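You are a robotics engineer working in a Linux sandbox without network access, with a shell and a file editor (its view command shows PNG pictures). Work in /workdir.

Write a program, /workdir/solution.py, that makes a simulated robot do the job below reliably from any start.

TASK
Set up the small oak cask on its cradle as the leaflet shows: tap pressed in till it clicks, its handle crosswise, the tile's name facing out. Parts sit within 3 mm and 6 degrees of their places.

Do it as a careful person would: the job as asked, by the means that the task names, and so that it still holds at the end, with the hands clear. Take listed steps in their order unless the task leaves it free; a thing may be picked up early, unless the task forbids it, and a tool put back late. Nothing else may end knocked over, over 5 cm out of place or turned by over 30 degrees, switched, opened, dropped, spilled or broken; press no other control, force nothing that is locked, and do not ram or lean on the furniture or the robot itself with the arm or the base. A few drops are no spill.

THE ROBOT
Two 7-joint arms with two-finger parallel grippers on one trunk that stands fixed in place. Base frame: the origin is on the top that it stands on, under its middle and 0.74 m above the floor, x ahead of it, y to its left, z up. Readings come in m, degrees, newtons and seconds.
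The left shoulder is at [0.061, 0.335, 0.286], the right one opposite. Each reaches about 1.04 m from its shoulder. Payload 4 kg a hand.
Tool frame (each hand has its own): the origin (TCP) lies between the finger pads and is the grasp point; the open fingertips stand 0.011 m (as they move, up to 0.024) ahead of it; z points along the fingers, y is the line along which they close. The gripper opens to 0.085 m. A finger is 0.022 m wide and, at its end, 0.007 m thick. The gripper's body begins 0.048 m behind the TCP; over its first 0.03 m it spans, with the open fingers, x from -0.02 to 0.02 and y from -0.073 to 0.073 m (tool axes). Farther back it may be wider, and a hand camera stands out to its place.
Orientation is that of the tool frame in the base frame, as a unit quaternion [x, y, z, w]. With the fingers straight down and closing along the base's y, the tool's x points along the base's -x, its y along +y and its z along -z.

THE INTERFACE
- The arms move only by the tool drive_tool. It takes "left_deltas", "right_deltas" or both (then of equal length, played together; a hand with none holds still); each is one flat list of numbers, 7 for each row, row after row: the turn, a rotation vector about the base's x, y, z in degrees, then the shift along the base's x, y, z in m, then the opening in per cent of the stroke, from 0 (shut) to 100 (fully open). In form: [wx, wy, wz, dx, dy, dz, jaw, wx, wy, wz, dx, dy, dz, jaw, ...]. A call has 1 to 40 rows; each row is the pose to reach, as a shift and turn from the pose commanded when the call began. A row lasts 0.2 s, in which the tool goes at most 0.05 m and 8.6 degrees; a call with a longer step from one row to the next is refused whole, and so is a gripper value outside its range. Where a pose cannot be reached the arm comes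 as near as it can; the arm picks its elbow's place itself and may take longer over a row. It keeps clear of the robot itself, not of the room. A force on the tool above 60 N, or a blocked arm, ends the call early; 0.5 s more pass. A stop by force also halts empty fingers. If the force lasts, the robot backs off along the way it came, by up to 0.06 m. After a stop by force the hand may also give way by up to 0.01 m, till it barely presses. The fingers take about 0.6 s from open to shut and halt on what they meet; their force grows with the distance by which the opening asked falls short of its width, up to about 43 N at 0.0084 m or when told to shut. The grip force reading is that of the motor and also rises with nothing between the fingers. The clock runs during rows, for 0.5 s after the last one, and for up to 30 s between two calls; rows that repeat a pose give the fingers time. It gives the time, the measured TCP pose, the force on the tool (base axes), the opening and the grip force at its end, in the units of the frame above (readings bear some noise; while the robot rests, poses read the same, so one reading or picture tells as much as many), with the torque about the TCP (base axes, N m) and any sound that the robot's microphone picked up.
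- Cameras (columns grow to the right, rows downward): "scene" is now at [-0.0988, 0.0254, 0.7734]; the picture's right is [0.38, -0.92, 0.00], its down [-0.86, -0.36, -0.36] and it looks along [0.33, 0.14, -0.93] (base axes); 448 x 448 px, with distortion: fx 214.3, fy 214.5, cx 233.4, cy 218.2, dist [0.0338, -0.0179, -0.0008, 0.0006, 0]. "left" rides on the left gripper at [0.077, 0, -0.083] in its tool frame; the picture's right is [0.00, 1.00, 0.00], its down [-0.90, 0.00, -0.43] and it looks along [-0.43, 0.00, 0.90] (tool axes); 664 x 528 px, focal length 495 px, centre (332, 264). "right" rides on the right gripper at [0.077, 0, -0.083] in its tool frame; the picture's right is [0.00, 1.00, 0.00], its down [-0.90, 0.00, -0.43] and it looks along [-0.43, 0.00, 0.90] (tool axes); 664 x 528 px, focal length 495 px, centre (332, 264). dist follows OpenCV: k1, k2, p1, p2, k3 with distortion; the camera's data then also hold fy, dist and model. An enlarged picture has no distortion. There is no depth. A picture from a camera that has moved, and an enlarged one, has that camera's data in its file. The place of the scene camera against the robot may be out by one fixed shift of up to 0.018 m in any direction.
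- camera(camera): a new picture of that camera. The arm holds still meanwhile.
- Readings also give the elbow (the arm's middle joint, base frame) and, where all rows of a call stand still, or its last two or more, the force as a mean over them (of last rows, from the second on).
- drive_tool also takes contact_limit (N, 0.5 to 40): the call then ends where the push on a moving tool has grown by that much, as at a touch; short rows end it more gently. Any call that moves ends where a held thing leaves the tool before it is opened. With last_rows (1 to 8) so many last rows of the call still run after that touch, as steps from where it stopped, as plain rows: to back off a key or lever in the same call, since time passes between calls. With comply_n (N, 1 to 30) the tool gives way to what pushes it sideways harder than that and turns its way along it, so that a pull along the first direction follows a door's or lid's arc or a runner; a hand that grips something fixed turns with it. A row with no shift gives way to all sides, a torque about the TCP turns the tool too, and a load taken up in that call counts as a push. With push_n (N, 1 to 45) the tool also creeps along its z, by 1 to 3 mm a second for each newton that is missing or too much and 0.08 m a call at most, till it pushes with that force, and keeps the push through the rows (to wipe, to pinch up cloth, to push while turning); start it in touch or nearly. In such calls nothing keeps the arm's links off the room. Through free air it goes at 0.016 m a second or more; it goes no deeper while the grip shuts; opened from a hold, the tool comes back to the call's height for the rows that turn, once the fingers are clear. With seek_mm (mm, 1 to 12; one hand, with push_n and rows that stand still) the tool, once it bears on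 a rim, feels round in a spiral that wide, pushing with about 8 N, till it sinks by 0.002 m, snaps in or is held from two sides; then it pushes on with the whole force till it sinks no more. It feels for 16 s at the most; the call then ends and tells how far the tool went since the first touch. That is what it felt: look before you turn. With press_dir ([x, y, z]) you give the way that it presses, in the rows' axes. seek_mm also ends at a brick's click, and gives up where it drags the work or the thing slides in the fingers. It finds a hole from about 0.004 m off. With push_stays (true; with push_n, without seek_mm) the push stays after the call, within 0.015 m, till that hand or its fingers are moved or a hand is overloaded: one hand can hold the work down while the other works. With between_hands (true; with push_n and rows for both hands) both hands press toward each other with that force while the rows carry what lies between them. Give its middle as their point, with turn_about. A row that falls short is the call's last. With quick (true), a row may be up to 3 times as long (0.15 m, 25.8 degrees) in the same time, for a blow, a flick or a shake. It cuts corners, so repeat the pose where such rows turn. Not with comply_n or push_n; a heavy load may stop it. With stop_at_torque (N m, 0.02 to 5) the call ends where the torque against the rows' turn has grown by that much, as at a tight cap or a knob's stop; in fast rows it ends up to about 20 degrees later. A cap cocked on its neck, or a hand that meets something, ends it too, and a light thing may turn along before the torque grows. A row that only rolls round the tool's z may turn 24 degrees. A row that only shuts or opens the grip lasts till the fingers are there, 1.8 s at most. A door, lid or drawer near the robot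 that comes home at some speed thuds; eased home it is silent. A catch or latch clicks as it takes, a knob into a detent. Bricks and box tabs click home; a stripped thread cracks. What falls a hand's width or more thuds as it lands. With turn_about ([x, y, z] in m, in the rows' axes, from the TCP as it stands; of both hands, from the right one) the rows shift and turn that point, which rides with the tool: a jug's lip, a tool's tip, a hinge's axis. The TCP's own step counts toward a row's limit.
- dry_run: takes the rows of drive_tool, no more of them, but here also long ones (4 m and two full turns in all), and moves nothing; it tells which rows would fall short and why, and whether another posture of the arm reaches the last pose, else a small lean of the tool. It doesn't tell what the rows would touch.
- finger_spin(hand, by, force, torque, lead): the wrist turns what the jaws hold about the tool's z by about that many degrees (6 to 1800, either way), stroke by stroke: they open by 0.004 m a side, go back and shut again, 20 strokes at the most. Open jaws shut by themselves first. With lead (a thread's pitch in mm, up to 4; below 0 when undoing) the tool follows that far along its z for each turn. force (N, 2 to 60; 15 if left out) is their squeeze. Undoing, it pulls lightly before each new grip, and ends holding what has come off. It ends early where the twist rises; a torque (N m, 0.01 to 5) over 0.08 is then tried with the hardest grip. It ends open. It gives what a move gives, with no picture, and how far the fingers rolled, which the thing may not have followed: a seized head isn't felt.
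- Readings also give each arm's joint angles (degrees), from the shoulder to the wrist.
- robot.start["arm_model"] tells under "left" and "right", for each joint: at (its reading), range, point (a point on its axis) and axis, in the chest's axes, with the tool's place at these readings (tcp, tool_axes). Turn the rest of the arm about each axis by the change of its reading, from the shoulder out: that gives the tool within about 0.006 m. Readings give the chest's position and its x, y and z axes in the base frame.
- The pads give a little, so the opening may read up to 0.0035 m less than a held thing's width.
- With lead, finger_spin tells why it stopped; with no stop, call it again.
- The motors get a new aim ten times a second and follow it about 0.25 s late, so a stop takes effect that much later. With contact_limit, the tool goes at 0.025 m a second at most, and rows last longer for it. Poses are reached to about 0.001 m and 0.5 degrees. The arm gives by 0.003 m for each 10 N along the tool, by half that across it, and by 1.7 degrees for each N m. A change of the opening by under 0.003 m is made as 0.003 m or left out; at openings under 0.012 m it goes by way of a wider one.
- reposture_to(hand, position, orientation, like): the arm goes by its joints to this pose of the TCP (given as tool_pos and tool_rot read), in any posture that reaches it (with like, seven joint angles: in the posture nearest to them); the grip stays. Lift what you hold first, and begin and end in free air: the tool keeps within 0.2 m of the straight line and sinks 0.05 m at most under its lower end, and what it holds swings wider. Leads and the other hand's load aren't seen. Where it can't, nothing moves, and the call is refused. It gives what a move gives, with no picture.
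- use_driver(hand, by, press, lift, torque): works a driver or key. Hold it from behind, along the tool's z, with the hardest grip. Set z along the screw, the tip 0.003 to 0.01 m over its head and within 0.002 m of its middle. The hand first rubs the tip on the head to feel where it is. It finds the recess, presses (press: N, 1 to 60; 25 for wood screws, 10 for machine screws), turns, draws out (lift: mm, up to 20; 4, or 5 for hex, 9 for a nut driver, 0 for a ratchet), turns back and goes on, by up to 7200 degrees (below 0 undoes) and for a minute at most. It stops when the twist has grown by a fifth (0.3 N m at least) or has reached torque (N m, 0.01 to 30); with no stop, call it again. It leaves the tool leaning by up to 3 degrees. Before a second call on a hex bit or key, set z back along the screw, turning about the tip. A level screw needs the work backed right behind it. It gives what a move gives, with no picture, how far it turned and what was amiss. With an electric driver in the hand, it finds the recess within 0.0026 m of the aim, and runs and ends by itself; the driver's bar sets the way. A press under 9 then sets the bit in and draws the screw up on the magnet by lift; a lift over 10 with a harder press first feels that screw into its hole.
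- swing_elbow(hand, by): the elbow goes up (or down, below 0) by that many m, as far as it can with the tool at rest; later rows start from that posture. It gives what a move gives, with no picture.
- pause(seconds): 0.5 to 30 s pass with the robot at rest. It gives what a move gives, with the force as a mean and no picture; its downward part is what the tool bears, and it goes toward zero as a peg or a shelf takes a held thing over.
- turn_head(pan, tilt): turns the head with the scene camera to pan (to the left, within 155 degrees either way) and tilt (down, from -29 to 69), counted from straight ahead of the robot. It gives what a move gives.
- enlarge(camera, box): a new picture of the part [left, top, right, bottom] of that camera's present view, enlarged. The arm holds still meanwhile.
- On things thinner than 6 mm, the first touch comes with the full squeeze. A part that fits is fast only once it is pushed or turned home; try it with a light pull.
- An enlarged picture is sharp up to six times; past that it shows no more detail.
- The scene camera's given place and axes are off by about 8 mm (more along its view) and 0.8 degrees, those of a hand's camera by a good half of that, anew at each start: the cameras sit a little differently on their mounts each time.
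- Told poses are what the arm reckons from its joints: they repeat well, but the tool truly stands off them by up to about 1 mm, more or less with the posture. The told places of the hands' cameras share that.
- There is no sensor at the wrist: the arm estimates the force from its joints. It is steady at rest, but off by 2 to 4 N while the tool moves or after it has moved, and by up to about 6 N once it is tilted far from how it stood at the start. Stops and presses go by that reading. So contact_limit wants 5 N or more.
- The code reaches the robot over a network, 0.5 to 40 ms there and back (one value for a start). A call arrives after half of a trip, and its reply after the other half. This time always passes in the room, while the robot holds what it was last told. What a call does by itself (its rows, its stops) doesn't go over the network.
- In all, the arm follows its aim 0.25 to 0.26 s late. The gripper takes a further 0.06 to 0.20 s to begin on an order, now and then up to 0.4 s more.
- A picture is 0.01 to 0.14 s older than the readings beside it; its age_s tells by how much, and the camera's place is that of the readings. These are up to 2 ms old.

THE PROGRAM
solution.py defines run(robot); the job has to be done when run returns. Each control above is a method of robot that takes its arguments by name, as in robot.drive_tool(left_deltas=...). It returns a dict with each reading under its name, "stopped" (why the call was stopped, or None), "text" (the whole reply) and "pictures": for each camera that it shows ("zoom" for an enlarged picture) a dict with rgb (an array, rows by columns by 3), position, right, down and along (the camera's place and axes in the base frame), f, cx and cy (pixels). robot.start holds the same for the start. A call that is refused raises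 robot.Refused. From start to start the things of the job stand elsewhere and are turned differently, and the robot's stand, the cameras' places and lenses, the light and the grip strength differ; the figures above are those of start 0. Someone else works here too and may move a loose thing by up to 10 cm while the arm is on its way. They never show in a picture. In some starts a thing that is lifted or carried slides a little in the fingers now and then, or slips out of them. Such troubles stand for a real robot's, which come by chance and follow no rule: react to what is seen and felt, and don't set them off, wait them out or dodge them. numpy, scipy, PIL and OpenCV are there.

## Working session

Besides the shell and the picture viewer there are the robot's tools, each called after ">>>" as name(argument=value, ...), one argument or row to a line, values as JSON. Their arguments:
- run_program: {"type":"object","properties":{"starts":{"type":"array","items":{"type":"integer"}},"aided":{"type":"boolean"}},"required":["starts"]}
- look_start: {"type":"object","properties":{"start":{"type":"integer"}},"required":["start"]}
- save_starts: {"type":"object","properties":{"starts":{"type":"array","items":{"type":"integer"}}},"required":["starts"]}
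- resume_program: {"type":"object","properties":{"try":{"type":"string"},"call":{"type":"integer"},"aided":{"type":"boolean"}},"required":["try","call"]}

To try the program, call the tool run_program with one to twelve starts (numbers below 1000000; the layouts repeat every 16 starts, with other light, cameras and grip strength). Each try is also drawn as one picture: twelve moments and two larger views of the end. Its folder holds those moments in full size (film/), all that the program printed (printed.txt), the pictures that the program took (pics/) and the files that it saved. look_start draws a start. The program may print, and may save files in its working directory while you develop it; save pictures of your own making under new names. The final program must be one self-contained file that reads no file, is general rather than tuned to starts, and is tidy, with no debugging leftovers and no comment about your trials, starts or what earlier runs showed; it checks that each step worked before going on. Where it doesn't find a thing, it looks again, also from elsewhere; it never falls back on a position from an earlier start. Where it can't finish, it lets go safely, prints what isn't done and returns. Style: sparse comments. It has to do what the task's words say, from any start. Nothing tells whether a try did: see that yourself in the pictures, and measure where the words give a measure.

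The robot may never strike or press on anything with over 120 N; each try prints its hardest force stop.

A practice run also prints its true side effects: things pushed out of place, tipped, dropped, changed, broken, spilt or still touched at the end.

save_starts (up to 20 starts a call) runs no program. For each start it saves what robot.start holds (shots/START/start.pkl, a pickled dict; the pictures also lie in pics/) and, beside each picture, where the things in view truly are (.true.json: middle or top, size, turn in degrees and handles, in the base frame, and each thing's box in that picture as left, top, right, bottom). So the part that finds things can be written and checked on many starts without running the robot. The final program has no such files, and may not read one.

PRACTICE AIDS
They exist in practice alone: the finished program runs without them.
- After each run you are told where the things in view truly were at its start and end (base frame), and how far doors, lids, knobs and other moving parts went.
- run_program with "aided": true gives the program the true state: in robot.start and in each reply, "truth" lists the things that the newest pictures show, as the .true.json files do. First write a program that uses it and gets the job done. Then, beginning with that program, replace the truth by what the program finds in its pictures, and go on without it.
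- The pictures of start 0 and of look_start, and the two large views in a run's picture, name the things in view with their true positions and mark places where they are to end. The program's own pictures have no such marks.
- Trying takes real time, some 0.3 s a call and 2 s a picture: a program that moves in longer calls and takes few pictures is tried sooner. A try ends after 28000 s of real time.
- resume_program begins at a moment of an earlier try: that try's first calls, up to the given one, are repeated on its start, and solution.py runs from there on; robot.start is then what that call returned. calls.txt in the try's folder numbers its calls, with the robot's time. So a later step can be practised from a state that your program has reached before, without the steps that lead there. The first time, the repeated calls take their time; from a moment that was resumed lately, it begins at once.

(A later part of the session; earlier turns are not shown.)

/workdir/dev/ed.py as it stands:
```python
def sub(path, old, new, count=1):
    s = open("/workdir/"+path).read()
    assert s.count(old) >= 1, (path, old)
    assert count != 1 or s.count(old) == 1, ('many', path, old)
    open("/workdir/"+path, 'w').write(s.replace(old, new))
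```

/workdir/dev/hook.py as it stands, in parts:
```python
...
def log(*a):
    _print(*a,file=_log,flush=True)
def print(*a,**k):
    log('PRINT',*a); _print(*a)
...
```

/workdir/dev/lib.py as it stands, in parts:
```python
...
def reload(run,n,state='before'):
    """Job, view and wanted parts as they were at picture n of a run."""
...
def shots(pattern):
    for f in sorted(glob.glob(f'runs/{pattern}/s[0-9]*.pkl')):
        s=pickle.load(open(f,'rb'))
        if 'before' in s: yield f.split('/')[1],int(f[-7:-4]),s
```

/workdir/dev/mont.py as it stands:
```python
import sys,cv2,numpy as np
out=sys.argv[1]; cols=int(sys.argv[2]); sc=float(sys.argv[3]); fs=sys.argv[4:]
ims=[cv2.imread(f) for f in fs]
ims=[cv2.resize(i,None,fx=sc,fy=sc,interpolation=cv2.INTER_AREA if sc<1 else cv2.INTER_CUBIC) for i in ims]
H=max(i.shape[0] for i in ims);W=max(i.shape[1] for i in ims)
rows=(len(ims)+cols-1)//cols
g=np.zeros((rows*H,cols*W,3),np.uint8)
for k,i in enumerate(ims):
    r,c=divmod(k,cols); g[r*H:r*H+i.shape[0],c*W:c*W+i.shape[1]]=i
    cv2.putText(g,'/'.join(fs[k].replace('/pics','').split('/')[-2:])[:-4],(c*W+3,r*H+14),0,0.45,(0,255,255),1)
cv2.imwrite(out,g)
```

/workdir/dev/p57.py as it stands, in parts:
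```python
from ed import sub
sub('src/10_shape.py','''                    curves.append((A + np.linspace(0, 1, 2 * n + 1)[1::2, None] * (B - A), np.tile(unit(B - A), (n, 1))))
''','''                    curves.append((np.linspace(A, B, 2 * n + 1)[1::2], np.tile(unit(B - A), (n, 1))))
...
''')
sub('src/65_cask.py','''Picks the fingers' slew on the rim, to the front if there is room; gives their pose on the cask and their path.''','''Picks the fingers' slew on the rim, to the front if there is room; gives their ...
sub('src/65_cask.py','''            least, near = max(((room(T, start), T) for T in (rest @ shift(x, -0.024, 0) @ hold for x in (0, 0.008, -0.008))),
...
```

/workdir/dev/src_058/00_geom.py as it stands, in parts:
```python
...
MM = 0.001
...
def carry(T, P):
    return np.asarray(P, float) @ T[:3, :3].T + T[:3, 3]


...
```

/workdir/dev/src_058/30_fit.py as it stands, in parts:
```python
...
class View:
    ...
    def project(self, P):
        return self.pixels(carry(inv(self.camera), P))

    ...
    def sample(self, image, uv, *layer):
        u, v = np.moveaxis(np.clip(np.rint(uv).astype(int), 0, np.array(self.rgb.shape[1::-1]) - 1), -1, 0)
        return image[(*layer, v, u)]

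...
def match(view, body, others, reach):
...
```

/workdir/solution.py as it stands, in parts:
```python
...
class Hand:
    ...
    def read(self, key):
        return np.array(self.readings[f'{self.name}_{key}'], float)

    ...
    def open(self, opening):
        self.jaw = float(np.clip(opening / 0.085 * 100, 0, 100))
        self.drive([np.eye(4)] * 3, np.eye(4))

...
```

```bash
cd /workdir && python3 - <<'E'
s=open('dev/p57.py').read()
i=s.index("sub('src/65_cask.py'")
open('dev/p57b.py','w').write('from ed import sub\n'+s[i:])
E
PYTHONPATH=dev python3 dev/p57b.py; python3 dev/build.py && awk 'length>120' solution.py; for s in 229 234 239; do echo; echo $s; awk '/== fit_part vent/{f=1} f' runs/067_start$s/log.txt | cut -c1-250 | head -42; done
```

```text
229
== fit_part vent peg 180
  181 drive l [286.5 120.4 290.3] F [-0.3, 1.1, 0.1] [0.4, -0.2, 1.1] w 47.2 g 0.0 J [   4    4  -40  107    2   71 -105]   
  182 repos l [360.3 640.6 300. ] F [1.2, -0.3, -0.7] [0.4, -0.2, 1.2] w 47.2 g 0.0 J [-46  18   0  87   0  76  16]   
== take vent peg 182
== plan vent peg 182
   plan: side 101.0 90.0 lean 0.0 roll 0.0
  183 repos r [184.1 -33.9 290. ] F [1.3, -0.4, -0.6] [1.2, -1.1, 0.1] w 74.0 g 0.1 J [ 65   4  -2 106   0  70  33]   
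  184 drive r [184.1 -35.  107.7] F [1.1, -0.3, -0.6] [0.0, -0.1, 1.4] w 74.0 g 0.1 J [ 64  21  -4 126   2  33  32]   
185 see r slack [ 0.    0.06 -0.14  0.02  0.01  0.01]
      tile holder 0.98 moved [-0.14  0.08 -0.    0.    0.01  0.04] 
      vent peg 0.87 moved [-0.32  0.25  0.04 -0.15 -0.5   0.04] seat [-0.19  0.14  0.04 -0.15 -0.5   0.  ]
  186 drive r [184.2 -36.   92.7] F [1.2, -0.2, -0.6] [0.6, -0.6, 0.3] w 32.4 g 0.1 J [ 64  22  -3 128   2  29  31]   
  187 drive r [183.7 -35.8  57. ] F [1.2, -0.3, -0.5] [-0.3, -1.1, 1.5] w 32.4 g 0.0 J [ 66  28  -1 130   1  22  32]   
188 see r slack [ 0.   -0.07  0.13 -0.   -0.   -0.  ]
      tile holder 0.94 moved [-0.27  0.14  0.   -0.   -0.   -0.09] 
      vent peg 0.95 moved [ 0.26  0.12  0.07  0.26  0.13 -0.09] seat [ 0.34  0.19  0.11  0.11 -0.37 -0.  ]
  189 drive r [183.8 -35.7  57.2] F [1.1, -0.3, -0.5] [-0.1, -0.9, 1.7] w 12.8 g 53.9 J [ 66  28  -1 130   1  22  32]   
  190 drive r [183.8 -36.1  82.4] F [1.2, -0.3, -0.6] [-0.9, -1.3, -0.4] w 12.8 g 53.8 J [ 66  24  -2 128   1  27  33]   
== set_in vent peg 190
  191 drive r [184.2 -36.  140.8] F [1.1, -0.3, -0.6] [0.9, -1.0, -0.9] w 0.0 g 43.5 J [ 64  16  -3 124   1  40  33] STOP stopped in row 4 (right hand): the held thing left the tool; the commanded pose is now the measured one  
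!! TROUBLE in set_in the right hand was stopped on its way
!! TROUBLE in fit_part the right hand was stopped on its way
PRINT Trying again: the right hand was stopped on its way.
== recover  191
  192 drive r [184.  -36.6 289.6] F [1.1, -0.2, -0.6] [0.0, 0.4, 1.3] w 0.0 g 43.0 J [ 63   3  -4 107   0  70  34]   
  193 repos r [ 400.1 -250.6  299.4] F [1.1, -0.2, -0.6] [0.5, 0.3, 1.0] w 0.0 g 43.7 J [ 13   7   0 101   0  73  17]   
== find_again vent peg 193
  194 drive r [ 400.  -250.5  299.5] F [1.1, -0.2, -0.5] [0.5, 0.3, 1.0] w 85.2 g 0.1 J [ 13   7   1 101   0  73  17]   
  195 repos r [150.7 -34.2 311.7] F [1.1, -0.3, -0.6] [1.8, -1.5, 0.8] w 85.2 g 0.1 J [  78    2  -20  110   27   74 -107]   
196 see r slack [-0.03  0.01 -0.   -0.   -0.01 -0.  ]
      vent peg 0.55 moved [-0.7  -0.2   0.01  0.   -0.    0.  ] 
  197 repos r [172.9 -66.9 312.3] F [1.1, -0.2, -0.5] [0.3, 0.9, -1.1] w 85.2 g 0.1 J [ 63 -21   0 127  -4  48   9]   
198 see r slack [-0.03 -0.03  0.    0.01 -0.01  0.  ]
      vent peg 0.55 moved [-1.02 -0.37  0.01  0.   -0.    0.  ] 
  199 repos r [173.1  -3.5 311.7] F [1.2, -0.2, -0.5] [0.8, -2.8, 1.2] w 85.2 g 0.1 J [  82   22    2   84   12   97 -152]   
200 see r slack [-0.02  0.02 -0.   -0.   -0.   -0.  ]
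      vent peg 0.60 moved [-0.63  0.31  0.   -0.   -0.   -0.  ] 
  201 repos r [259.6 -34.9 304.6] F [1.1, -0.2, -0.6] [-0.8, 0.0, 0.1] w 85.2 g 0.0 J [ 56   6  -4 101   6  70 -62]   
202 see r slack [0. 0. 0. 0. 0. 0.]
      vent peg 0.02 moved [0. 0. 0. 0. 0. 0.] 
  203 repos r [210.1  35.7 304.8] F [1.1, -0.3, -0.5] [-0.2, -1.3, -2.0] w 85.2 g 0.0 J [64  9 -4 98  0 68  2]   
204 see r slack [0. 0. 0. 0. 0. 0.]

234
== fit_part vent peg 183
  184 drive l [287.  120.3 290.1] F [0.4, -0.9, 0.8] [-0.7, -1.2, 0.5] w 47.7 g 0.2 J [ 10   4 -33 107   1  71 -74]   
  185 repos l [360.3 640.3 300.2] F [0.7, -1.7, 1.3] [-0.7, -1.2, 0.5] w 47.7 g 0.1 J [-46  18   0  87   0  76  16]   
== take vent peg 185
== plan vent peg 185
   plan: side 80.0 90.0 lean 15.0 roll 0.0
  186 repos r [126.4 -84.6 289.9] F [0.7, -1.7, 1.3] [-1.1, -1.4, 1.4] w 74.2 g 0.0 J [ 72   6  -5 106   1  83   3]   
  187 drive r [126.7 -84.9 105.7] F [0.7, -1.5, 1.3] [-0.4, -1.2, 0.7] w 74.2 g 0.1 J [ 74  24  -3 124   3  47   2]   
188 see r slack [ 0.01  0.39 -0.43 -0.01  0.01  0.01]
      tile holder 0.99 moved [ 0.28 -0.1  -0.    0.01  0.01  0.18] 
      vent peg 0.97 moved [ 0.24  0.22 -0.02 -0.29 -0.31  0.18] seat [-0.04  0.18 -0.01 -0.3  -0.32 -0.  ]
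  189 drive r [124.4 -88.2  90.3] F [0.5, -1.7, 1.3] [-0.6, -1.5, 0.6] w 33.3 g 0.0 J [ 74  25  -3 126   3  43   0]   
  190 drive r [123.2 -97.4  56.1] F [0.6, -1.5, 1.3] [-1.0, -0.2, 1.0] w 33.3 g 0.1 J [ 74  30  -2 130   4  35   0]   
191 see r slack [-0.    0.13 -0.16  0.03  0.03  0.02]
      tile holder 0.96 moved [-0.19 -0.06 -0.    0.01  0.    0.02] 
      vent peg 0.86 moved [-0.28 -0.29  0.21 -0.28  0.23  0.02] seat [-0.12 -0.05  0.2  -0.59 -0.09  0.  ]
  192 drive r [123.1 -97.2  56.4] F [0.7, -1.6, 1.3] [-1.0, -0.8, 1.1] w 12.8 g 47.2 J [ 74  30  -3 130   4  35   0]   
  193 drive r [123.1 -96.9  79.4] F [0.7, -1.7, 1.4] [-0.5, -1.3, -0.1] w 0.0 g 33.7 J [ 73  26  -3 129   4  40   1] STOP stopped in row 7 (right hand): the held thing left the tool; the commanded pose is now the measured one  heard: thud
!! TROUBLE in take the right hand was stopped on its way
!! TROUBLE in fit_part the right hand was stopped on its way
PRINT Trying again: the right hand was stopped on its way.
== recover  193
  194 drive r [123.  -97.7 289.4] F [0.7, -1.6, 1.4] [-0.6, -1.0, 1.1] w 0.0 g 33.8 J [ 70   4  -6 108   1  83   4]   
  195 repos r [ 400.3 -250.3  299.6] F [0.8, -1.6, 1.4] [0.5, -1.0, 0.6] w 0.0 g 33.5 J [ 16   7   4 101  -1  72  18]   
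== find_again vent peg 195
  196 drive r [ 400.2 -250.3  299.6] F [0.7, -1.6, 1.2] [0.4, -1.0, 0.6] w 85.1 g 0.1 J [ 16   7   4 101  -1  72  18]   
  197 repos r [  89.2 -102.6  311.6] F [0.8, -1.8, 1.4] [-0.3, -1.0, 0.6] w 85.1 g 0.1 J [ 107   -6   -7  117   23   80 -119]   
198 see r slack [0. 0. 0. 0. 0. 0.]
      vent peg 0.40 moved [0. 0. 0. 0. 0. 0.] 
  199 repos r [ 111.4 -134.8  312.2] F [0.7, -1.5, 1.3] [0.5, -0.5, -0.1] w 85.1 g 0.1 J [ 83 -35   0 132   6  58 -15]   
200 see r slack [0. 0. 0. 0. 0. 0.]
      vent peg 0.40 moved [0. 0. 0. 0. 0. 0.] 
  201 repos r [111.8 -70.7 312.1] F [0.6, -1.6, 1.5] [-0.9, -1.7, 0.5] w 85.1 g 0.1 J [ 114   13   31   98    5   93 -153]   
202 see r slack [0. 0. 0. 0. 0. 0.]
      vent peg 0.40 moved [0. 0. 0. 0. 0. 0.] 
  203 repos r [ 198.1 -103.1  305.1] F [0.5, -1.4, 1.4] [-0.4, -1.2, 0.7] w 85.1 g 0.1 J [ 67  -7   3 114   6  71 -66]   
204 see r slack [0. 0. 0. 0. 0. 0.]
      vent peg 0.04 moved [0. 0. 0. 0. 0. 0.] 
  205 repos r [148.8 -32.6 304.4] F [0.6, -1.6, 1.3] [0.8, -1.6, -0.4] w 85.1 g 0.0 J [ 73  -2   0 110   0  67  -3]   
206 see r slack [0. 0. 0. 0. 0. 0.]
      vent peg 0.04 moved [0. 0. 0. 0. 0. 0.] 
  207 repos r [ 149.3 -172.8  304.8] F [0.5, -1.6, 1.3] [1.1, -0.8, 0.9] w 85.1 g 0.0 J [  66  -14    0  119    4   79 -137]   

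239
== fit_part vent peg 183
  184 drive l [286.2 219.6 291. ] F [0.2, -1.5, -0.9] [0.5, -0.5, 0.3] w 47.5 g 0.1 J [ -8  -6 -30 114  -3  71 -81]   
  185 repos l [360.2 640.4 299.7] F [1.1, -2.0, 1.6] [0.5, -0.4, 0.2] w 47.5 g 0.1 J [-46  18   0  87   0  76  16]   
== take vent peg 185
== plan vent peg 185
   plan: side -175.0 -180.0 lean 0.0 roll 0.0
  186 repos r [125.2   5.4 290. ] F [1.0, -2.3, 1.8] [1.6, -0.5, -0.4] w 75.6 g 0.1 J [ 76   6  -3 103   0  71 106]   
  187 drive r [125.5   4.5 107.6] F [1.1, -2.1, 1.8] [1.2, -1.0, 0.1] w 75.6 g 0.1 J [ 80  22   1 123  -1  35 107]   
188 see r slack [-0.02  0.04 -0.12 -0.02 -0.01 -0.  ]
      tile holder 0.62 moved [ 0.38 -0.41 -0.    0.   -0.   -0.07] 
      vent peg 0.89 moved [ 0.51 -0.49  0.05  0.07  0.16 -0.07] seat [ 0.13 -0.03  0.05  0.06  0.16  0.  ]
  189 drive r [125.5   4.6  92.4] F [1.2, -2.2, 1.9] [1.1, 0.4, -0.8] w 33.3 g 0.1 J [ 79  24   1 124   0  32 107]   
  190 drive r [125.4   4.7  57.2] F [1.3, -2.2, 1.9] [0.8, 0.4, -0.8] w 33.7 g 0.1 J [ 79  30   0 125   0  25 107]   
191 see r slack [0. 0. 0. 0. 0. 0.]
      tile holder 0.23 moved [0. 0. 0. 0. 0. 0.] 
      vent peg 0.14 moved [-0.13  0.03 -0.05 -0.06 -0.16 -0.  ] seat [0. 0. 0. 0. 0. 0.]
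!! TROUBLE in take the vent peg is not where it was expected
!! TROUBLE in fit_part the vent peg is not where it was expected
PRINT Trying again: the vent peg is not where it was expected.
== recover  191
  192 drive r [125.3   4.6 289.5] F [1.2, -2.0, 1.9] [0.7, -1.1, -1.5] w 33.7 g 0.1 J [ 78   6  -1 103   0  70 106]   
  193 repos r [ 399.6 -250.2  300.3] F [1.1, -2.3, 1.8] [1.1, -1.0, -1.2] w 33.7 g 0.1 J [ 16   6   3 101  -1  72  17]   
== find_again vent peg 193
  194 drive r [ 399.8 -250.   300.1] F [1.1, -2.2, 1.8] [1.3, -0.9, -1.2] w 84.8 g 0.0 J [ 16   6   3 101   0  72  17]   
  195 repos r [113.9 -26.7 311.6] F [1.1, -2.3, 1.8] [0.5, 0.8, -0.4] w 84.8 g 0.1 J [ 84 -16  -2 125   9  48 -21]   
196 see r slack [ 0.01 -0.02 -0.05 -0.    0.01 -0.  ]
      tile holder 1.00 moved [-0.3   0.32 -0.    0.   -0.    0.02] 
196 see r slack [ 0.   -0.   -0.04 -0.01  0.   -0.  ]
      tile holder 1.00 moved [-0.    0.03 -0.    0.   -0.   -0.  ] 
      vent peg 0.65 moved [ 0.72 -0.22  0.01  0.68  1.94 -0.  ] seat [ 0.72 -0.25  0.01  0.68  1.95 -0.  ]
  197 repos r [ 400.2 -250.6  300. ] F [1.2, -2.3, 1.7] [1.3, 0.5, -1.6] w 84.8 g 0.1 J [ 16   7   4 101   0  73  18]   
== fit_part vent peg 197
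== take vent peg 197
== plan vent peg 197
   plan: side 5.0 0.0 lean 0.0 roll 0.0
  198 repos r [126.5   9.  290.4] F [1.0, -2.0, 1.7] [1.9, -0.7, -0.6] w 84.8 g 0.0 J [ 74   8  -5 101   1  73 -74]   
  199 drive r [126.6   9.  107.7] F [1.2, -2.3, 1.8] [1.2, 0.5, -0.4] w 84.8 g 0.0 J [ 77  24  -2 120   1  39 -74]   
200 see r slack [ 0.01  0.12 -0.29  0.01 -0.01 -0.01]
      tile holder 1.00 moved [-0.05  0.42 -0.    0.    0.    0.04] 
      vent peg 0.83 moved [-0.7   0.67  0.5  -0.85 -1.99  0.04] seat [-0.65  0.22  0.51 -0.85 -1.99 -0.  ]
  201 drive r [124.    5.1  91.9] F [1.1, -2.3, 1.9] [1.2, -0.5, 0.0] w 32.3 g 0.1 J [ 78  25  -1 123   2  32 -75]   
  202 drive r [124.5   4.6  57.7] F [1.1, -2.1, 2.1] [1.0, -1.0, -0.5] w 32.3 g 0.0 J [ 78  30  -1 125   2  25 -75]   
```

```bash
cd /workdir && cat > dev/t61.py <<'E'
import re,glob,collections,numpy as np
S=collections.defaultdict(list)
for f in sorted(glob.glob('runs/0[3456]*/log.txt')):
    if 'restoring' in open(f).read(200): continue
    seen=set()
    for l in open(f):
        m=re.match(r'\s+([a-z ]+) (\d\.\d\d) moved \[(.*?)\] inhand',l)
        if m and m[1]!='cask' and m[1] not in seen:
            seen.add(m[1]); v=np.array(m[3].split(),float); S[m[1]].append((np.linalg.norm(v[:3]),f.split('/')[1],v,float(m[2])))
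for k,v in S.items():
    big=[x for x in v if x[0]>2.5 or np.linalg.norm(x[2][3:])>3]
    print(k,len(v),len(big))
    for x in big[-14:]: print('   ',x[1],x[3],x[2])
E
python3 dev/t61.py; python3 dev/mont.py dev/m.png 2 1 runs/067_start229/v196.jpg runs/067_start229/v202.jpg runs/067_start234/v198.jpg runs/067_start239/v191.jpg
```

```text
tile 132 15
    035_start12 0.78 [ 0.6   0.33 -2.42 -0.15  1.87  0.12]
    035_start2 0.98 [ 0.17 -1.01 -4.95 -0.48  0.24  0.08]
    035_start7 0.86 [-0.12  0.04 -4.22 -0.4   1.28 -0.84]
    036_start133 0.91 [-0.88  0.48 -4.78  0.08  0.19  0.41]
    039_start152 0.85 [ 4.83 -0.01 -0.53 -0.13 -8.03 -0.54]
    039_start155 0.93 [ 0.33  0.12 -2.54  0.34 -0.01  0.12]
    039_start159 0.92 [-0.11  0.04 -2.61  0.28  0.53  0.62]
    043_start170 0.84 [-1.92  0.09 -2.56 -0.28  3.76 -0.54]
    051_start183 0.92 [-0.28  0.28 -3.68  0.21  0.54 -0.16]
    063_start212 0.91 [-0.75  0.08 -2.52  0.29  2.51  0.05]
    066_start223 0.93 [-0.28 -0.15 -2.84 -0.1  -0.4   0.14]
    066_start227 0.96 [-0.22  0.29 -4.08  0.06  0.53 -0.23]
    067_start228 0.88 [ 0.3  -0.11 -4.23 -0.3   0.81 -0.15]
    067_start235 0.67 [-0.09 -0.25 -4.74 -0.29 -0.1   0.26]
cup 131 3
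    036_start128 0.87 [-0.34  2.12  2.09  0.6   2.47 -0.05]
    036_start129 0.88 [-1.54  1.43  1.72  1.76  2.81  0.04]
    067_start235 0.93 [-0.79  1.19  2.55  1.42  2.82 -0.12]
tap 106 14
    036_start136 0.68 [-4.08  0.21 -1.72 -1.4  -1.08  0.31]
    038_start145 0.72 [-0.52  0.04 -1.4  -1.25  3.39 -0.16]
    038_start151 0.78 [ 4.58  0.59 -3.07 -0.23 -3.09 -0.17]
    039_start163 0.78 [  2.17   0.07 -23.06   0.07  13.76  -0.75]
    043_start167 0.76 [ 3.22 -0.6  -3.03  0.03 -2.37  0.22]
    043_start170 0.66 [ 1.27  0.76 -0.91 -0.81 -4.6  -0.03]
    051_start186 0.7 [ 0.59 -0.14  0.65  0.27 -3.09  0.66]
    051_start191 0.66 [  2.09   0.15 -11.62  -0.38   8.86  -0.61]
    058_start193 0.72 [  0.13  -0.84 -11.97  -0.34  14.62   0.79]
    058_start199 0.73 [ 2.68 -0.13 -6.45  0.82  2.51 -0.43]
    063_start215 0.71 [ 2.89  0.1  -3.06 -0.22 -1.72 -0.18]
    067_start229 0.78 [ 0.96  0.   -0.27 -0.22 -3.22  0.34]
    067_start231 0.75 [ 3.12 -0.21 -3.52  0.05 -2.05  0.67]
    067_start235 0.75 [ 0.4  -0.03 -2.87 -0.75  1.89 -0.17]
handle 104 8
    038_start146 0.91 [ 0.05 -0.38 -4.6  -0.28  0.03 -0.36]
    039_start161 0.88 [-0.11  0.34 -3.84  0.34 -0.24 -0.36]
    051_start178 0.91 [ 0.08  0.1  -4.44  0.2  -0.27 -0.05]
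    058_start193 0.91 [ 0.29  0.62 -3.77  0.1  -0.09 -0.06]
    058_start195 0.83 [ 0.13  0.11 -4.01 -0.01  0.04 -0.21]
    058_start197 0.85 [ 0.91 -0.8  -2.2  -0.52 -0.03  0.1 ]
    058_start203 0.92 [-0.26  0.46 -5.08  0.28 -0.08 -0.41]
    067_start228 0.71 [ 0.3  -0.15 -5.11  0.03 -0.12 -0.18]
bung 101 2
    058_start197 0.78 [-0.15 -0.96  2.39  0.68  0.19 -0.08]
    063_start212 0.24 [ 0.09  0.45 -3.91 -0.05 -0.   -0.06]
vent peg 98 0
```

View /workdir/dev/m.png

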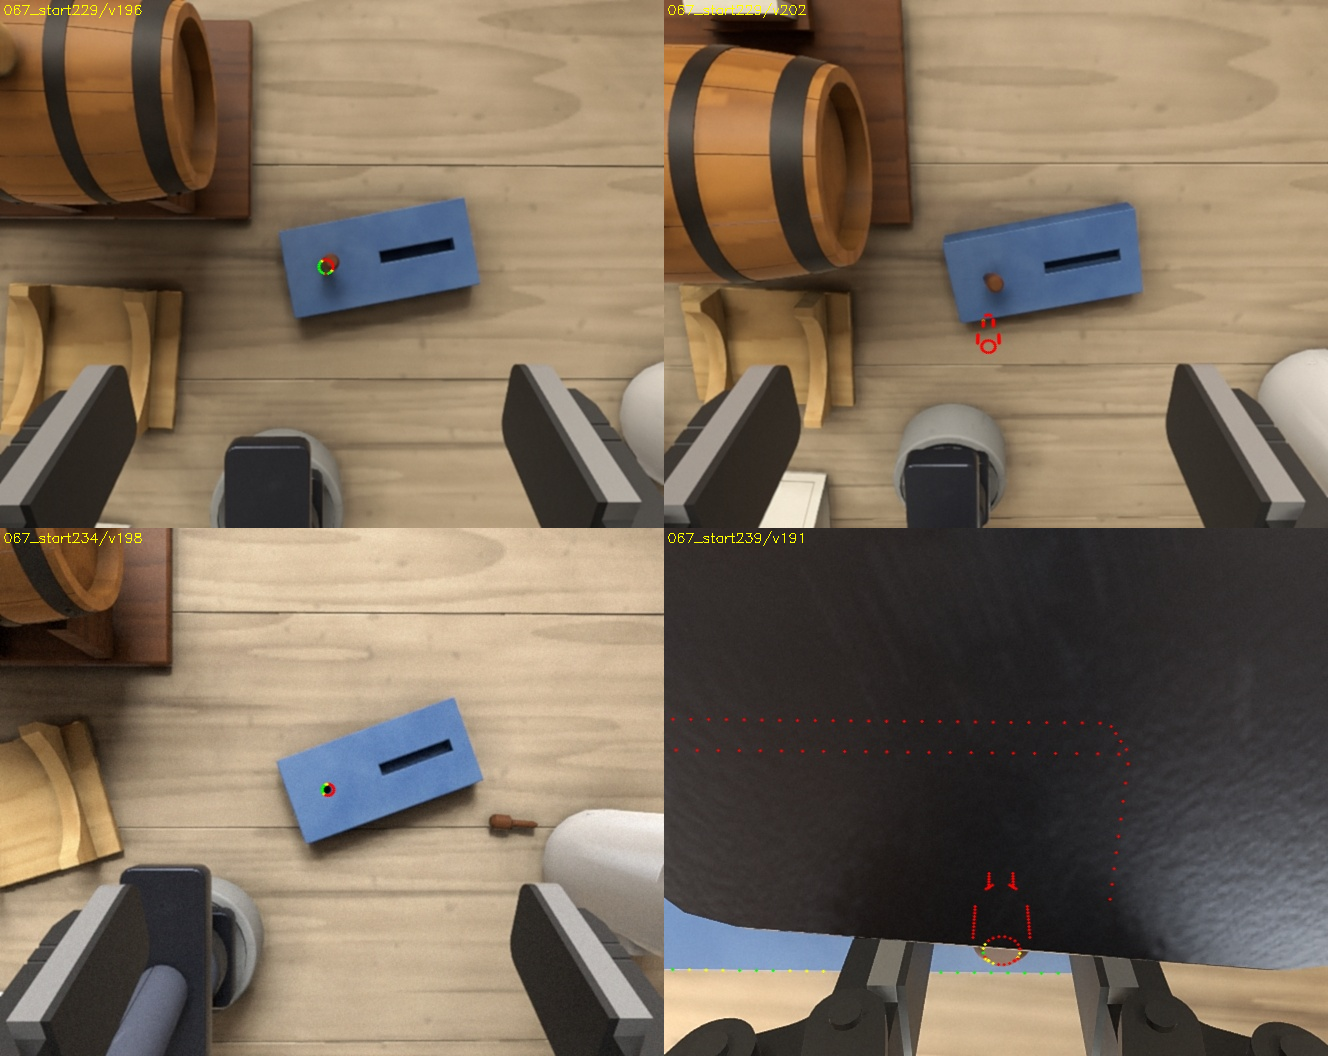

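```bash
cd /workdir && cp -r src dev/src_067 && cat > dev/t62.py <<'E'
exec(open('dev/lib.py').read())
import collections
W=collections.defaultdict(list)
for run in ['067_start%d'%s for s in range(228,240)]:
    got=set()
    for r,n,s in shots(run):
        for name,pt in (('vent peg',(0,0,30)),('bung',(0,0,28)),('handle',(0,0,36)),('tap',(0,0,0))):
            if name in s['wanted'] and name not in got and len(s['wanted'])>3:
                got.add(name); j,v,w=reload(r,n,'after'); p=[q for q in w if q.name==name][0]
                uv=v.project(carry(p.place,np.array([pt])*MM)); W[name].append(float(v.sample(v.warmth,uv)[0]))
for k,v in W.items(): print(k,np.round(v,2))
E
python3 dev/t62.py; grep -n "search(\|tumbled\|\.rests" src/*.py dev/t56.py | cut -c1-170
```

```text
vent peg [0.84 0.77 0.75 0.71 0.79 0.77 0.84 0.85 0.78 0.66]
bung [0.33 0.33 0.33 0.32 0.33 0.33 0.32 0.34 0.33 0.29]
handle [0.59 0.59 0.56 0.58 0.58 0.59 0.67 0.57 0.58 0.51]
tap [0.3  0.23 0.25 0.26 0.26 0.25 0.37 0.3  0.23 0.26]
src/35_find.py:86:def search(view, part, rests, centre, radius, others=()):
src/35_find.py:135:def tumbled():
src/50_bench.py:19:        self.name, self.warmth, self.rests = name, warmth, rests
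src/50_bench.py:35:        rest = min(self.rests, key=lambda rest: apart(pose(rest[:3, :3]), pose(T[:3, :3]))[1])
src/50_bench.py:124:        score, T = search(view, part, part.rests, centre, radius)
src/70_run.py:22:                score, T = search(view, part, tumbled(), last, 0.2)
src/70_run.py:24:            elif part.rests and self.discover(view, part, last, 0.16):
src/70_run.py:27:        found = score > (SEEN if place[0] and not part.rests else 0.65)
dev/t56.py:9:    t=time.time(); R=tumbled()
dev/t56.py:10:    s,T=search(v,j.cask,R,np.array([0.17,0.15,0]),0.2)
```

```bash
cd /workdir && wc -l src/*.py && ls runs | tail -5 && cat src/70_run.py
```

```text
  108 src/00_geom.py
  106 src/10_shape.py
  124 src/20_parts.py
  208 src/30_fit.py
  142 src/35_find.py
   80 src/40_arm.py
  151 src/45_hand.py
  162 src/50_bench.py
  403 src/60_job.py
  208 src/65_cask.py
  118 src/70_run.py
 1810 total
067_start235
067_start236
067_start237
067_start238
067_start239

    # ------------------------------------------------------------ troubles

    def spot(self, view, part, last):
        """Whether the view shows the part where it was, in its seat, or lying about."""
        def assume(parent, T):
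            part.expect(parent, T, LOOSE if parent or part is self.cask else STANDING)

        def test(parent, T):
            assume(parent, T)
            return self.study(view, part)[part], parent, part.T

        places = [(part.parent, part.T)]
        job = self.fittings.get(part)
        if job and np.linalg.norm((job.goal()[:3, 3] - last)[:2]) < 0.05:
            places.append((job.support, job.seat))
        elif part is self.cask:
            places.append((self.cradle, SADDLE))
        results = [test(*place) for place in places]
        if max(map(itemgetter(0), results)) < 0.8:
            if part is self.cask:
                score, T = search(view, part, tumbled(), last, 0.2)
                results += [test(None, T)] if score else []
            elif part.rests and self.discover(view, part, last, 0.16):
                results.append(test(None, part.T))
        score, *place = max(results, key=itemgetter(0))
        found = score > (SEEN if place[0] and not part.rests else 0.65)
        assume(*(place if found else places[0]))
        return found

    def find_again(self, part):
        """Looks from several sides for a part, and for what it sits on."""
        last = part.place[:3, 3] * [1, 1, 0]
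        hand = self.left if last[1] > 0.3 else self.right
        if not any(thing.parent is hand for thing in self.parts):
            hand.open(0.085)
        for viewpoint in self.viewpoints(hand, last, 0.42, (0, 70, -70), (0, 20)):
            hand.travel([viewpoint])
            view = hand.look()
            if all(self.spot(view, link, last) for link in part.chain):
                return self.park(hand)
        raise Trouble(f'lost the {part.name}')

    def recover(self, trouble):
        """Takes the hands out of the way, and looks for whatever has been moved or dropped."""
        lost = trouble.lost
        for part, job in self.fittings.items():
            if part.held and job.hand.width < job.grip.width / 2:
                part.come_loose()
                lost = part
        if apart(self.cask.T, SADDLE)[0] > 0.006 and self.cask.parent is self.cradle:
            lost = self.cask
        self.park(self.left)
        self.park(self.right)
        if lost:
            self.find_again(lost)
        if lost is self.cask and not lost.parent:
            self.tell_ends()

    def insist(self, step, *arguments):
        for _ in range(4):
            try:
                return step(*arguments)
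            except Trouble as trouble:
                print(f'Trying again: {trouble}.')
                self.recover(trouble)
        return step(*arguments)

    def put_back(self, job):
        part, hand = job.part, job.hand
        hand.travel([above(job.source, 0.04) @ inv(part.T)])
        self.study(hand.look(), part)
        hand.reach(job.source @ inv(part.T), step=0.004, contact_limit=8)
        hand.open(job.grip.release)
        hand.reach(back(hand.place, 0.04), step=0.012)

    def withdraw(self):
        """Puts whatever is held back where it came from, and takes the hands away."""
        for job in self.fittings.values():
            if job.part.held and job.hand.width > job.grip.width / 2:
                with suppress(Trouble):
                    self.park(self.other(job.hand))
                    self.put_back(job)
        for hand in (self.left, self.right):
            with suppress(Trouble):
                self.park(hand)

    def check_all(self):
        for part, job in self.fittings.items():
            if part.parent is not job.support or job.askew:
                self.fit_part(part)
        self.centre_cask(0.0022)
        self.see(self.left, *self.fittings, least=0.55)
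        for job in self.fittings.values():
            self.confirm(job)


def run(robot):
    job = Job(robot)
    steps = [('finding the parts', job.look_round),
             ('finding the name on the tile', job.read_tile),
             ('the tile', job.fit_part, job.tile),
             ('the cup', job.fit_part, job.cup),
             ('the cask', job.seat_cask),
             ('the tap', job.fit_part, job.tap),
             ('the handle', job.fit_part, job.handle),
             ('centring the cask', job.centre_cask),
             ('the bung', job.fit_part, job.bung),
             ('the vent peg', job.fit_part, job.peg),
             ('the last check', job.check_all)]
    try:
        while steps:
            job.insist(*steps[0][1:])
            del steps[0]
        print('The cask is set up.')
    except (Trouble, robot.Refused) as trouble:
        print(f'Gave up, since {trouble}. Not done: {", ".join(name for name, *_ in steps)}.')
    job.withdraw()
```

```bash
cd /workdir && cat src/20_parts.py src/35_find.py
```

```text
# ---------------------------------------------------------------- the parts, as the leaflet draws them

def cradle_shape():
    """Origin: the bench under the seated cask's middle; x to the slot, y to the ring."""
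    s = Shape(5)
    s.box((-60.5, 101.5), (-94, 159.8), (0, 10.8))
    s.box((78.1, 97.9), (-35.8, 35.8), (10.8, 24), edges='hs')
    s.box((-5.3, 5.3), (-36, 36), (10.8, 40.5), edges='h')
    saddle = shift(0, 0, 0.1185) @ ALONG_Y
    s.lathe([(60, -60), (60, 60)], at=saddle, hollow=True)
    for near, far in ((36, 50), (-50, -36)):
        s.box((-56, 56), (near, far), (10.8, 83), edges='s')
        for side in (1, -1):
            s.path((48 * side, near, 83), (56 * side, near, 83), (56 * side, far, 83), (48 * side, far, 83))
        for y in (near, far):
            s.arc(saddle, 60, y, 128, 232)
    s.spacing = 3
    s.box((83.2, 92.8), (-29, 29), (10.8, 24.01), hollow=True, edges='h')
    for radius in (24.4, 28.2):
        s.arc(shift(0, 0.1163, 0), radius, 15.5)
    return s.finish()


def belly(y):
    return 62 - 10.1 * (y / 80) ** 2


def cask_shape(holes_only=False):
    """Origin: its middle; y to the tap hole, z to the bung hole."""
    s = Shape(5)
    s.lathe([(belly(y), y) for y in np.linspace(-80, 80, 11)], (0, 10), ALONG_Y)
    for y in (22, 32, 62, 75, -22, -32, -62, -75):
        s.arc(ALONG_Y, belly(y) + 0.3, y)
    s.lathe([(44.8, 65.7), (44.8, 80), (44.8, 120)], (0, 1), ALONG_Y, True)
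    s.lathe([(44.8, -120), (44.8, -80), (44.8, -65.7)], (1, 2), ALONG_Y, True)
    s.finish()
    if holes_only:
        s.curves, s.cones = [], []
    s.spacing = 1.5
    s.arc(np.eye(4), 11, 61.6)
    s.arc(shift(0, 0, -0.0265) @ ALONG_Y, 7.4, 65.7)
    return s


def holder_shape(length):
    s = Shape(5)
    s.box((-length / 2, length / 2), (-35, 35), (0, 24))
    return s.finish()


def tile_shape():
    """Origin: the middle of its foot; the name faces -y."""
    s = Shape(2)
    s.prism([(0, -26.8), (1.8, -28.1), (40, -28.1), (40, 28.1), (1.8, 28.1), (0, 26.8)], -4.05, 4.05, ALONG_Y)
    return s.finish()


def cup_shape():
    s = Shape(3)
    s.lathe([(21.4, 0), (23.8, 3.2), (23.9, 6.9), (28, 30)], (0, 1, 2, 3))
    s.lathe([(19.5, 5.5), (24.4, 30.01)], (0, 1), hollow=True)
    return s.finish()


def tap_shape():
    """Origin: the middle of its block; x to the tip, z to the handle's hole."""
    s = Shape(2)
    s.box((-12, 12.5), (-11.8, 11.8), (-12, 11.4))
    shank = [(10.2, 12.5), (9.1, 42.3), (10.9, 46.7), (10.9, 50.8), (7.3, 50.81), (7.3, 64.7), (5.6, 68.9)]
    s.lathe(shank, (3, 6), ALONG_X)
    s.lathe([(5, -28), (5, -12)], (0,))
    s.spacing = 1.2
    s.lathe([(5.4, -6.3), (5.4, 10.5), (5.9, 11.41)], (0, 2), hollow=True)
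    return s.finish()


def handle_shape():
    """Origin: its foot; the bar runs along y."""
    s = Shape(2)
    half = [(8, 22), (19, 30), (19, 40), (15, 44)]
    s.prism(half + [(-y, z) for y, z in half[::-1]], -5, 5, ALONG_X)
    s.lathe([(3.7, 0), (5.2, 3.1), (5.2, 22)], (0,))
    return s.finish()


def bung_shape():
    s = Shape(2)
    s.lathe([(8.5, 0), (10.6, 4.3), (10.6, 16), (13.6, 23.3), (13.6, 34)], (0, 3, 4))
    s.spacing = 1.2
    s.arc(np.eye(4), 4.4, 34)
    return s.finish()


def peg_shape():
    s = Shape(1.2)
    s.lathe([(1.95, 0), (3.2, 3.3), (3.2, 18.5), (6.35, 24), (6.35, 36), (4, 39)], (0, 5))
    return s.finish()


def fingertip(width):
    """How far the fingertips stand ahead of the TCP at this opening (both in m)."""
    def rise(w):
        return np.sqrt(0.057 ** 2 - (w / 2 - 0.005) ** 2)

    return 0.0111 + 0.0116 * (rise(width) - rise(0.085)) / (rise(0) - rise(0.085))


def fingers(width):
    s = Shape(1.5)
    tip = fingertip(width) / MM
    for side in (1, -1):
        pad, seam, back = side * (width / MM / 2 + np.array([0.05, 1.55, 6.65]))
        s.path((11, seam, tip - 4.7), (11, seam, tip - 37.5), (11, back, tip - 37.5), (11, back, tip - 4.7))
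        s.path((9.55, pad, tip - 1.4), (9.55, back, tip - 1.4))
        if width > 0.03:
            s.path((6.3, pad, tip), (-6.3, pad, tip))
            s.path((-11, pad, tip - 4.7), (-11, pad, tip - 30))
        s.box((-11, 11), sorted((pad, back)), (tip - 37.5, tip - 3), edges='')
        s.box((-8, 8), sorted((pad, back)), (tip - 37.5, tip), edges='')
        s.box((-7, 7), sorted((pad + 3 * side, pad + 16 * side)), (tip - 70, tip - 13), edges='')
    s.low, s.high = np.array([-0.012, -0.065, -0.06]), np.array([0.012, 0.065, 0.026])
    return s


# ---------------------------------------------------------------- finding things

HELD = (0.6, 0.3, 1.2, 1, 1.2, 1)
LOOSE = (1.5, 1.5, 2, 3, 3, 3)
ENDS = (np.eye(4), turn(EZ, 180))


def grid(*axes):
    return np.stack(np.meshgrid(*axes, indexing='ij'), -1).reshape(-1, len(axes))


def seat_camera(view):
    """Finds the camera's place on its mount from the fingers in the picture."""
    steps = np.arange(-14, 14.1, 0.8) * MM
    shifts = grid(steps, steps, steps)
    view.mount.T = shift(-shifts[view.rate(view.fingers, shifts, 60).argmax()])
    fit([(view, view.fingers)], [view.mount], reaches=(4, 3, 2))


def lock_on(view, body, others):
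    """Fits one body from where it is expected, else from the best start nearby; gives its agreement."""
    def settle(T, reaches):
        body.T = T
        fit([(view, body)], [body], others, reaches)
        return agreement(view, body, others), body.T

    expected = body.T
    best = settle(expected, (8, 5, 3))
    if best[0] < 0.8 and len(view.outline(body, others)[0]) > 30:
        body.T = expected
        steps = np.arange(-0.012, 0.012, 0.003 * max(view.seen(body)[2, 3], 0.1))
        shifts = grid(steps, steps, [0])
        starts = [shift(shifts[view.rate(body, shifts).argmax()] @ view.seen(body)[:3, :3])]
        starts += [turn(axis, degrees) for axis in np.eye(3)[body.sigma[3:] > 0.1] for degrees in (-8, 8)]
        score, T = max((settle(expected @ start, (5, 3, 3)) for start in starts), key=itemgetter(0))
        if score > best[0] + 0.12:
            best = score, T
    body.T = best[1]
    return best[0]


def follow_slide(view, body, others):
    """Fits a held part, which may have slid between the pads, most likely straight down; gives its agreement."""
    expected, down = body.T, -view.tool[2, :3]

    def doubt(shifts, degrees):
        sunk = np.maximum(shifts @ down, 0)
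        return 20 * np.linalg.norm(shifts - np.multiply.outer(sunk, down), axis=-1) + 3 * sunk + degrees / 70

    def settle(T, sigma=HELD, reaches=(4, 3, 2)):
        body.expect(view.hand, T, sigma)
        fit([(view, body)], [body], others, reaches)
        moved, score = body.T @ inv(expected), agreement(view, body, others)
        return score - doubt(moved[:3, 3], apart(moved, np.eye(4))[1]), score, body.T

    shifts, guesses = grid(np.arange(-15, 15, 0.6), [0], np.arange(-5, 22, 0.6)) * MM, []
    for tilt in range(-16, 17, 2):
        body.T = turn(EY, tilt) @ expected
        rating = view.rate(body, shifts @ CAMERA[:3, :3]) - doubt(shifts, abs(tilt)) / 2
        guesses.append((rating.max(), shift(shifts[rating.argmax()]) @ body.T))
    starts = [expected, *(T for _, T in sorted(guesses, key=itemgetter(0))[-5:])]
    _, score, T = max(map(settle, starts), key=itemgetter(0))
    if score < 0.5:
        starts = [shift(0, 0, z * MM) @ turn(EX, roll) @ expected for z in range(-44, 10, 4) for roll in (0, -6, 6)]
        _, *best = max((settle(start, LOOSE, (8, 5, 3, 2)) for start in starts), key=itemgetter(1))
        score, T = best if best[0] > 0.65 else (score, T)
    body.expect(view.hand, T, HELD)
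    return score


def follow_sag(view, body, others):
    """Fits a part that hangs from the other hand, and may have swung down about its own x; gives its agreement."""
    expected, results = body.T, []
    for degrees in range(0, -20, -6):
        body.T = body.prior = turn(expected[:3, 0], degrees) @ expected
        results.append((lock_on(view, body, others), body.T))
        if results[-1][0] > 0.75:
            break
    score, body.T = max(results, key=itemgetter(0))
    body.prior = body.T
    return score


def search(view, part, rests, centre, radius, others=()):
    """Looks for a part in one of its rest poses within radius of centre; gives its agreement and pose."""
    steps = np.arange(-radius, radius, 0.005 * view.camera[2, 3] + 0.0005)
    spots = grid(centre[0] + steps, centre[1] + steps, [0])
    middle = (part.shape.low + part.shape.high) / 2
    uv = view.project(spots + carry(rests[0], middle) * EZ)
    tinted = cv2.blur(((view.warmth > part.warmth[0]) & (view.warmth < part.warmth[1])).astype(np.float32), (15, 15))
    spots = spots[view.inside(uv) & (view.sample(tinted, uv) > 0.2)]
    trial, guesses = Body(part.shape, np.eye(4)), []
    cells = np.floor((spots[:, :2] - centre[:2]) / 0.2 + 0.5)
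    for cell in np.unique(cells, axis=0):
        near = spots[(cells == cell).all(1)]
        mean = near.mean(0)
        for rest in rests:
            trial.T = shift(mean - carry(rest, middle) * [1, 1, 0]) @ rest
            rating = view.rate(trial, (near - mean) @ view.camera[:3, :3], 60)
            guesses.append((rating.max(), shift(near[rating.argmax()] - mean) @ trial.T))
    results = []
    for _, T in sorted(guesses, key=itemgetter(0))[-8:]:
        trial.expect(None, T, (5, 5, 2, 1, 1, 5))
        fit([(view, trial)], [trial], others, (8, 5, 3))
        shown = len(view.outline(trial, others)[0]) / max(len(view.outline(trial, whole=True)[0]), 1)
        results.append((agreement(view, trial, others) * min(1, shown / 0.8), trial.T))
    return max(results, key=itemgetter(0), default=(0.0, None))


def find_roll(view, cask):
    """Turns the cask's pose about its axis, and end for end, till its two holes agree with a view into one end."""
    holes = Body(cask_shape(holes_only=True), np.eye(4), parent=cask)

    def evidence(T):
        holes.T = T
        return (view.rate(holes, np.zeros((1, 3)))[0] - 0.75) * len(view.outline(holes)[0])

    turns = [end @ turn(EY, degrees) for end in ENDS for degrees in range(-180, 180, 3)]
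    cask.T = cask.prior = cask.T @ max(turns, key=evidence)


def printed(view, tile):
    """Whether the tile's -y face, which the view has to show, bears the name."""
    face = grid(np.arange(-20, 20, 0.5), [-4.05], np.arange(15, 33, 0.5)) * MM
    dark, light = np.percentile(view.sample(view.soft[..., 1], view.project(carry(tile.place, face))), (5, 80))
    return dark < 0.82 * light


def turned(rest, step, span=360, middle=0):
    return [turn(EZ, middle + yaw) @ rest for yaw in np.arange(-span / 2, span / 2, step)]


def tumbled():
    """The poses in which a cask may come to rest after a fall."""
    rests = []
    for tilt in range(0, 91, 10):
        sine, cosine = np.sin(np.radians(tilt)), np.cos(np.radians(tilt))
        for height in np.arange(max(0.066, 0.08 * sine + 0.056 * cosine), 0.126, 0.014):
            rests += turned(shift(0, 0, height) @ turn(EX, -tilt), 10 / max(cosine, 0.03), 360 if tilt else 180)
    return rests
```

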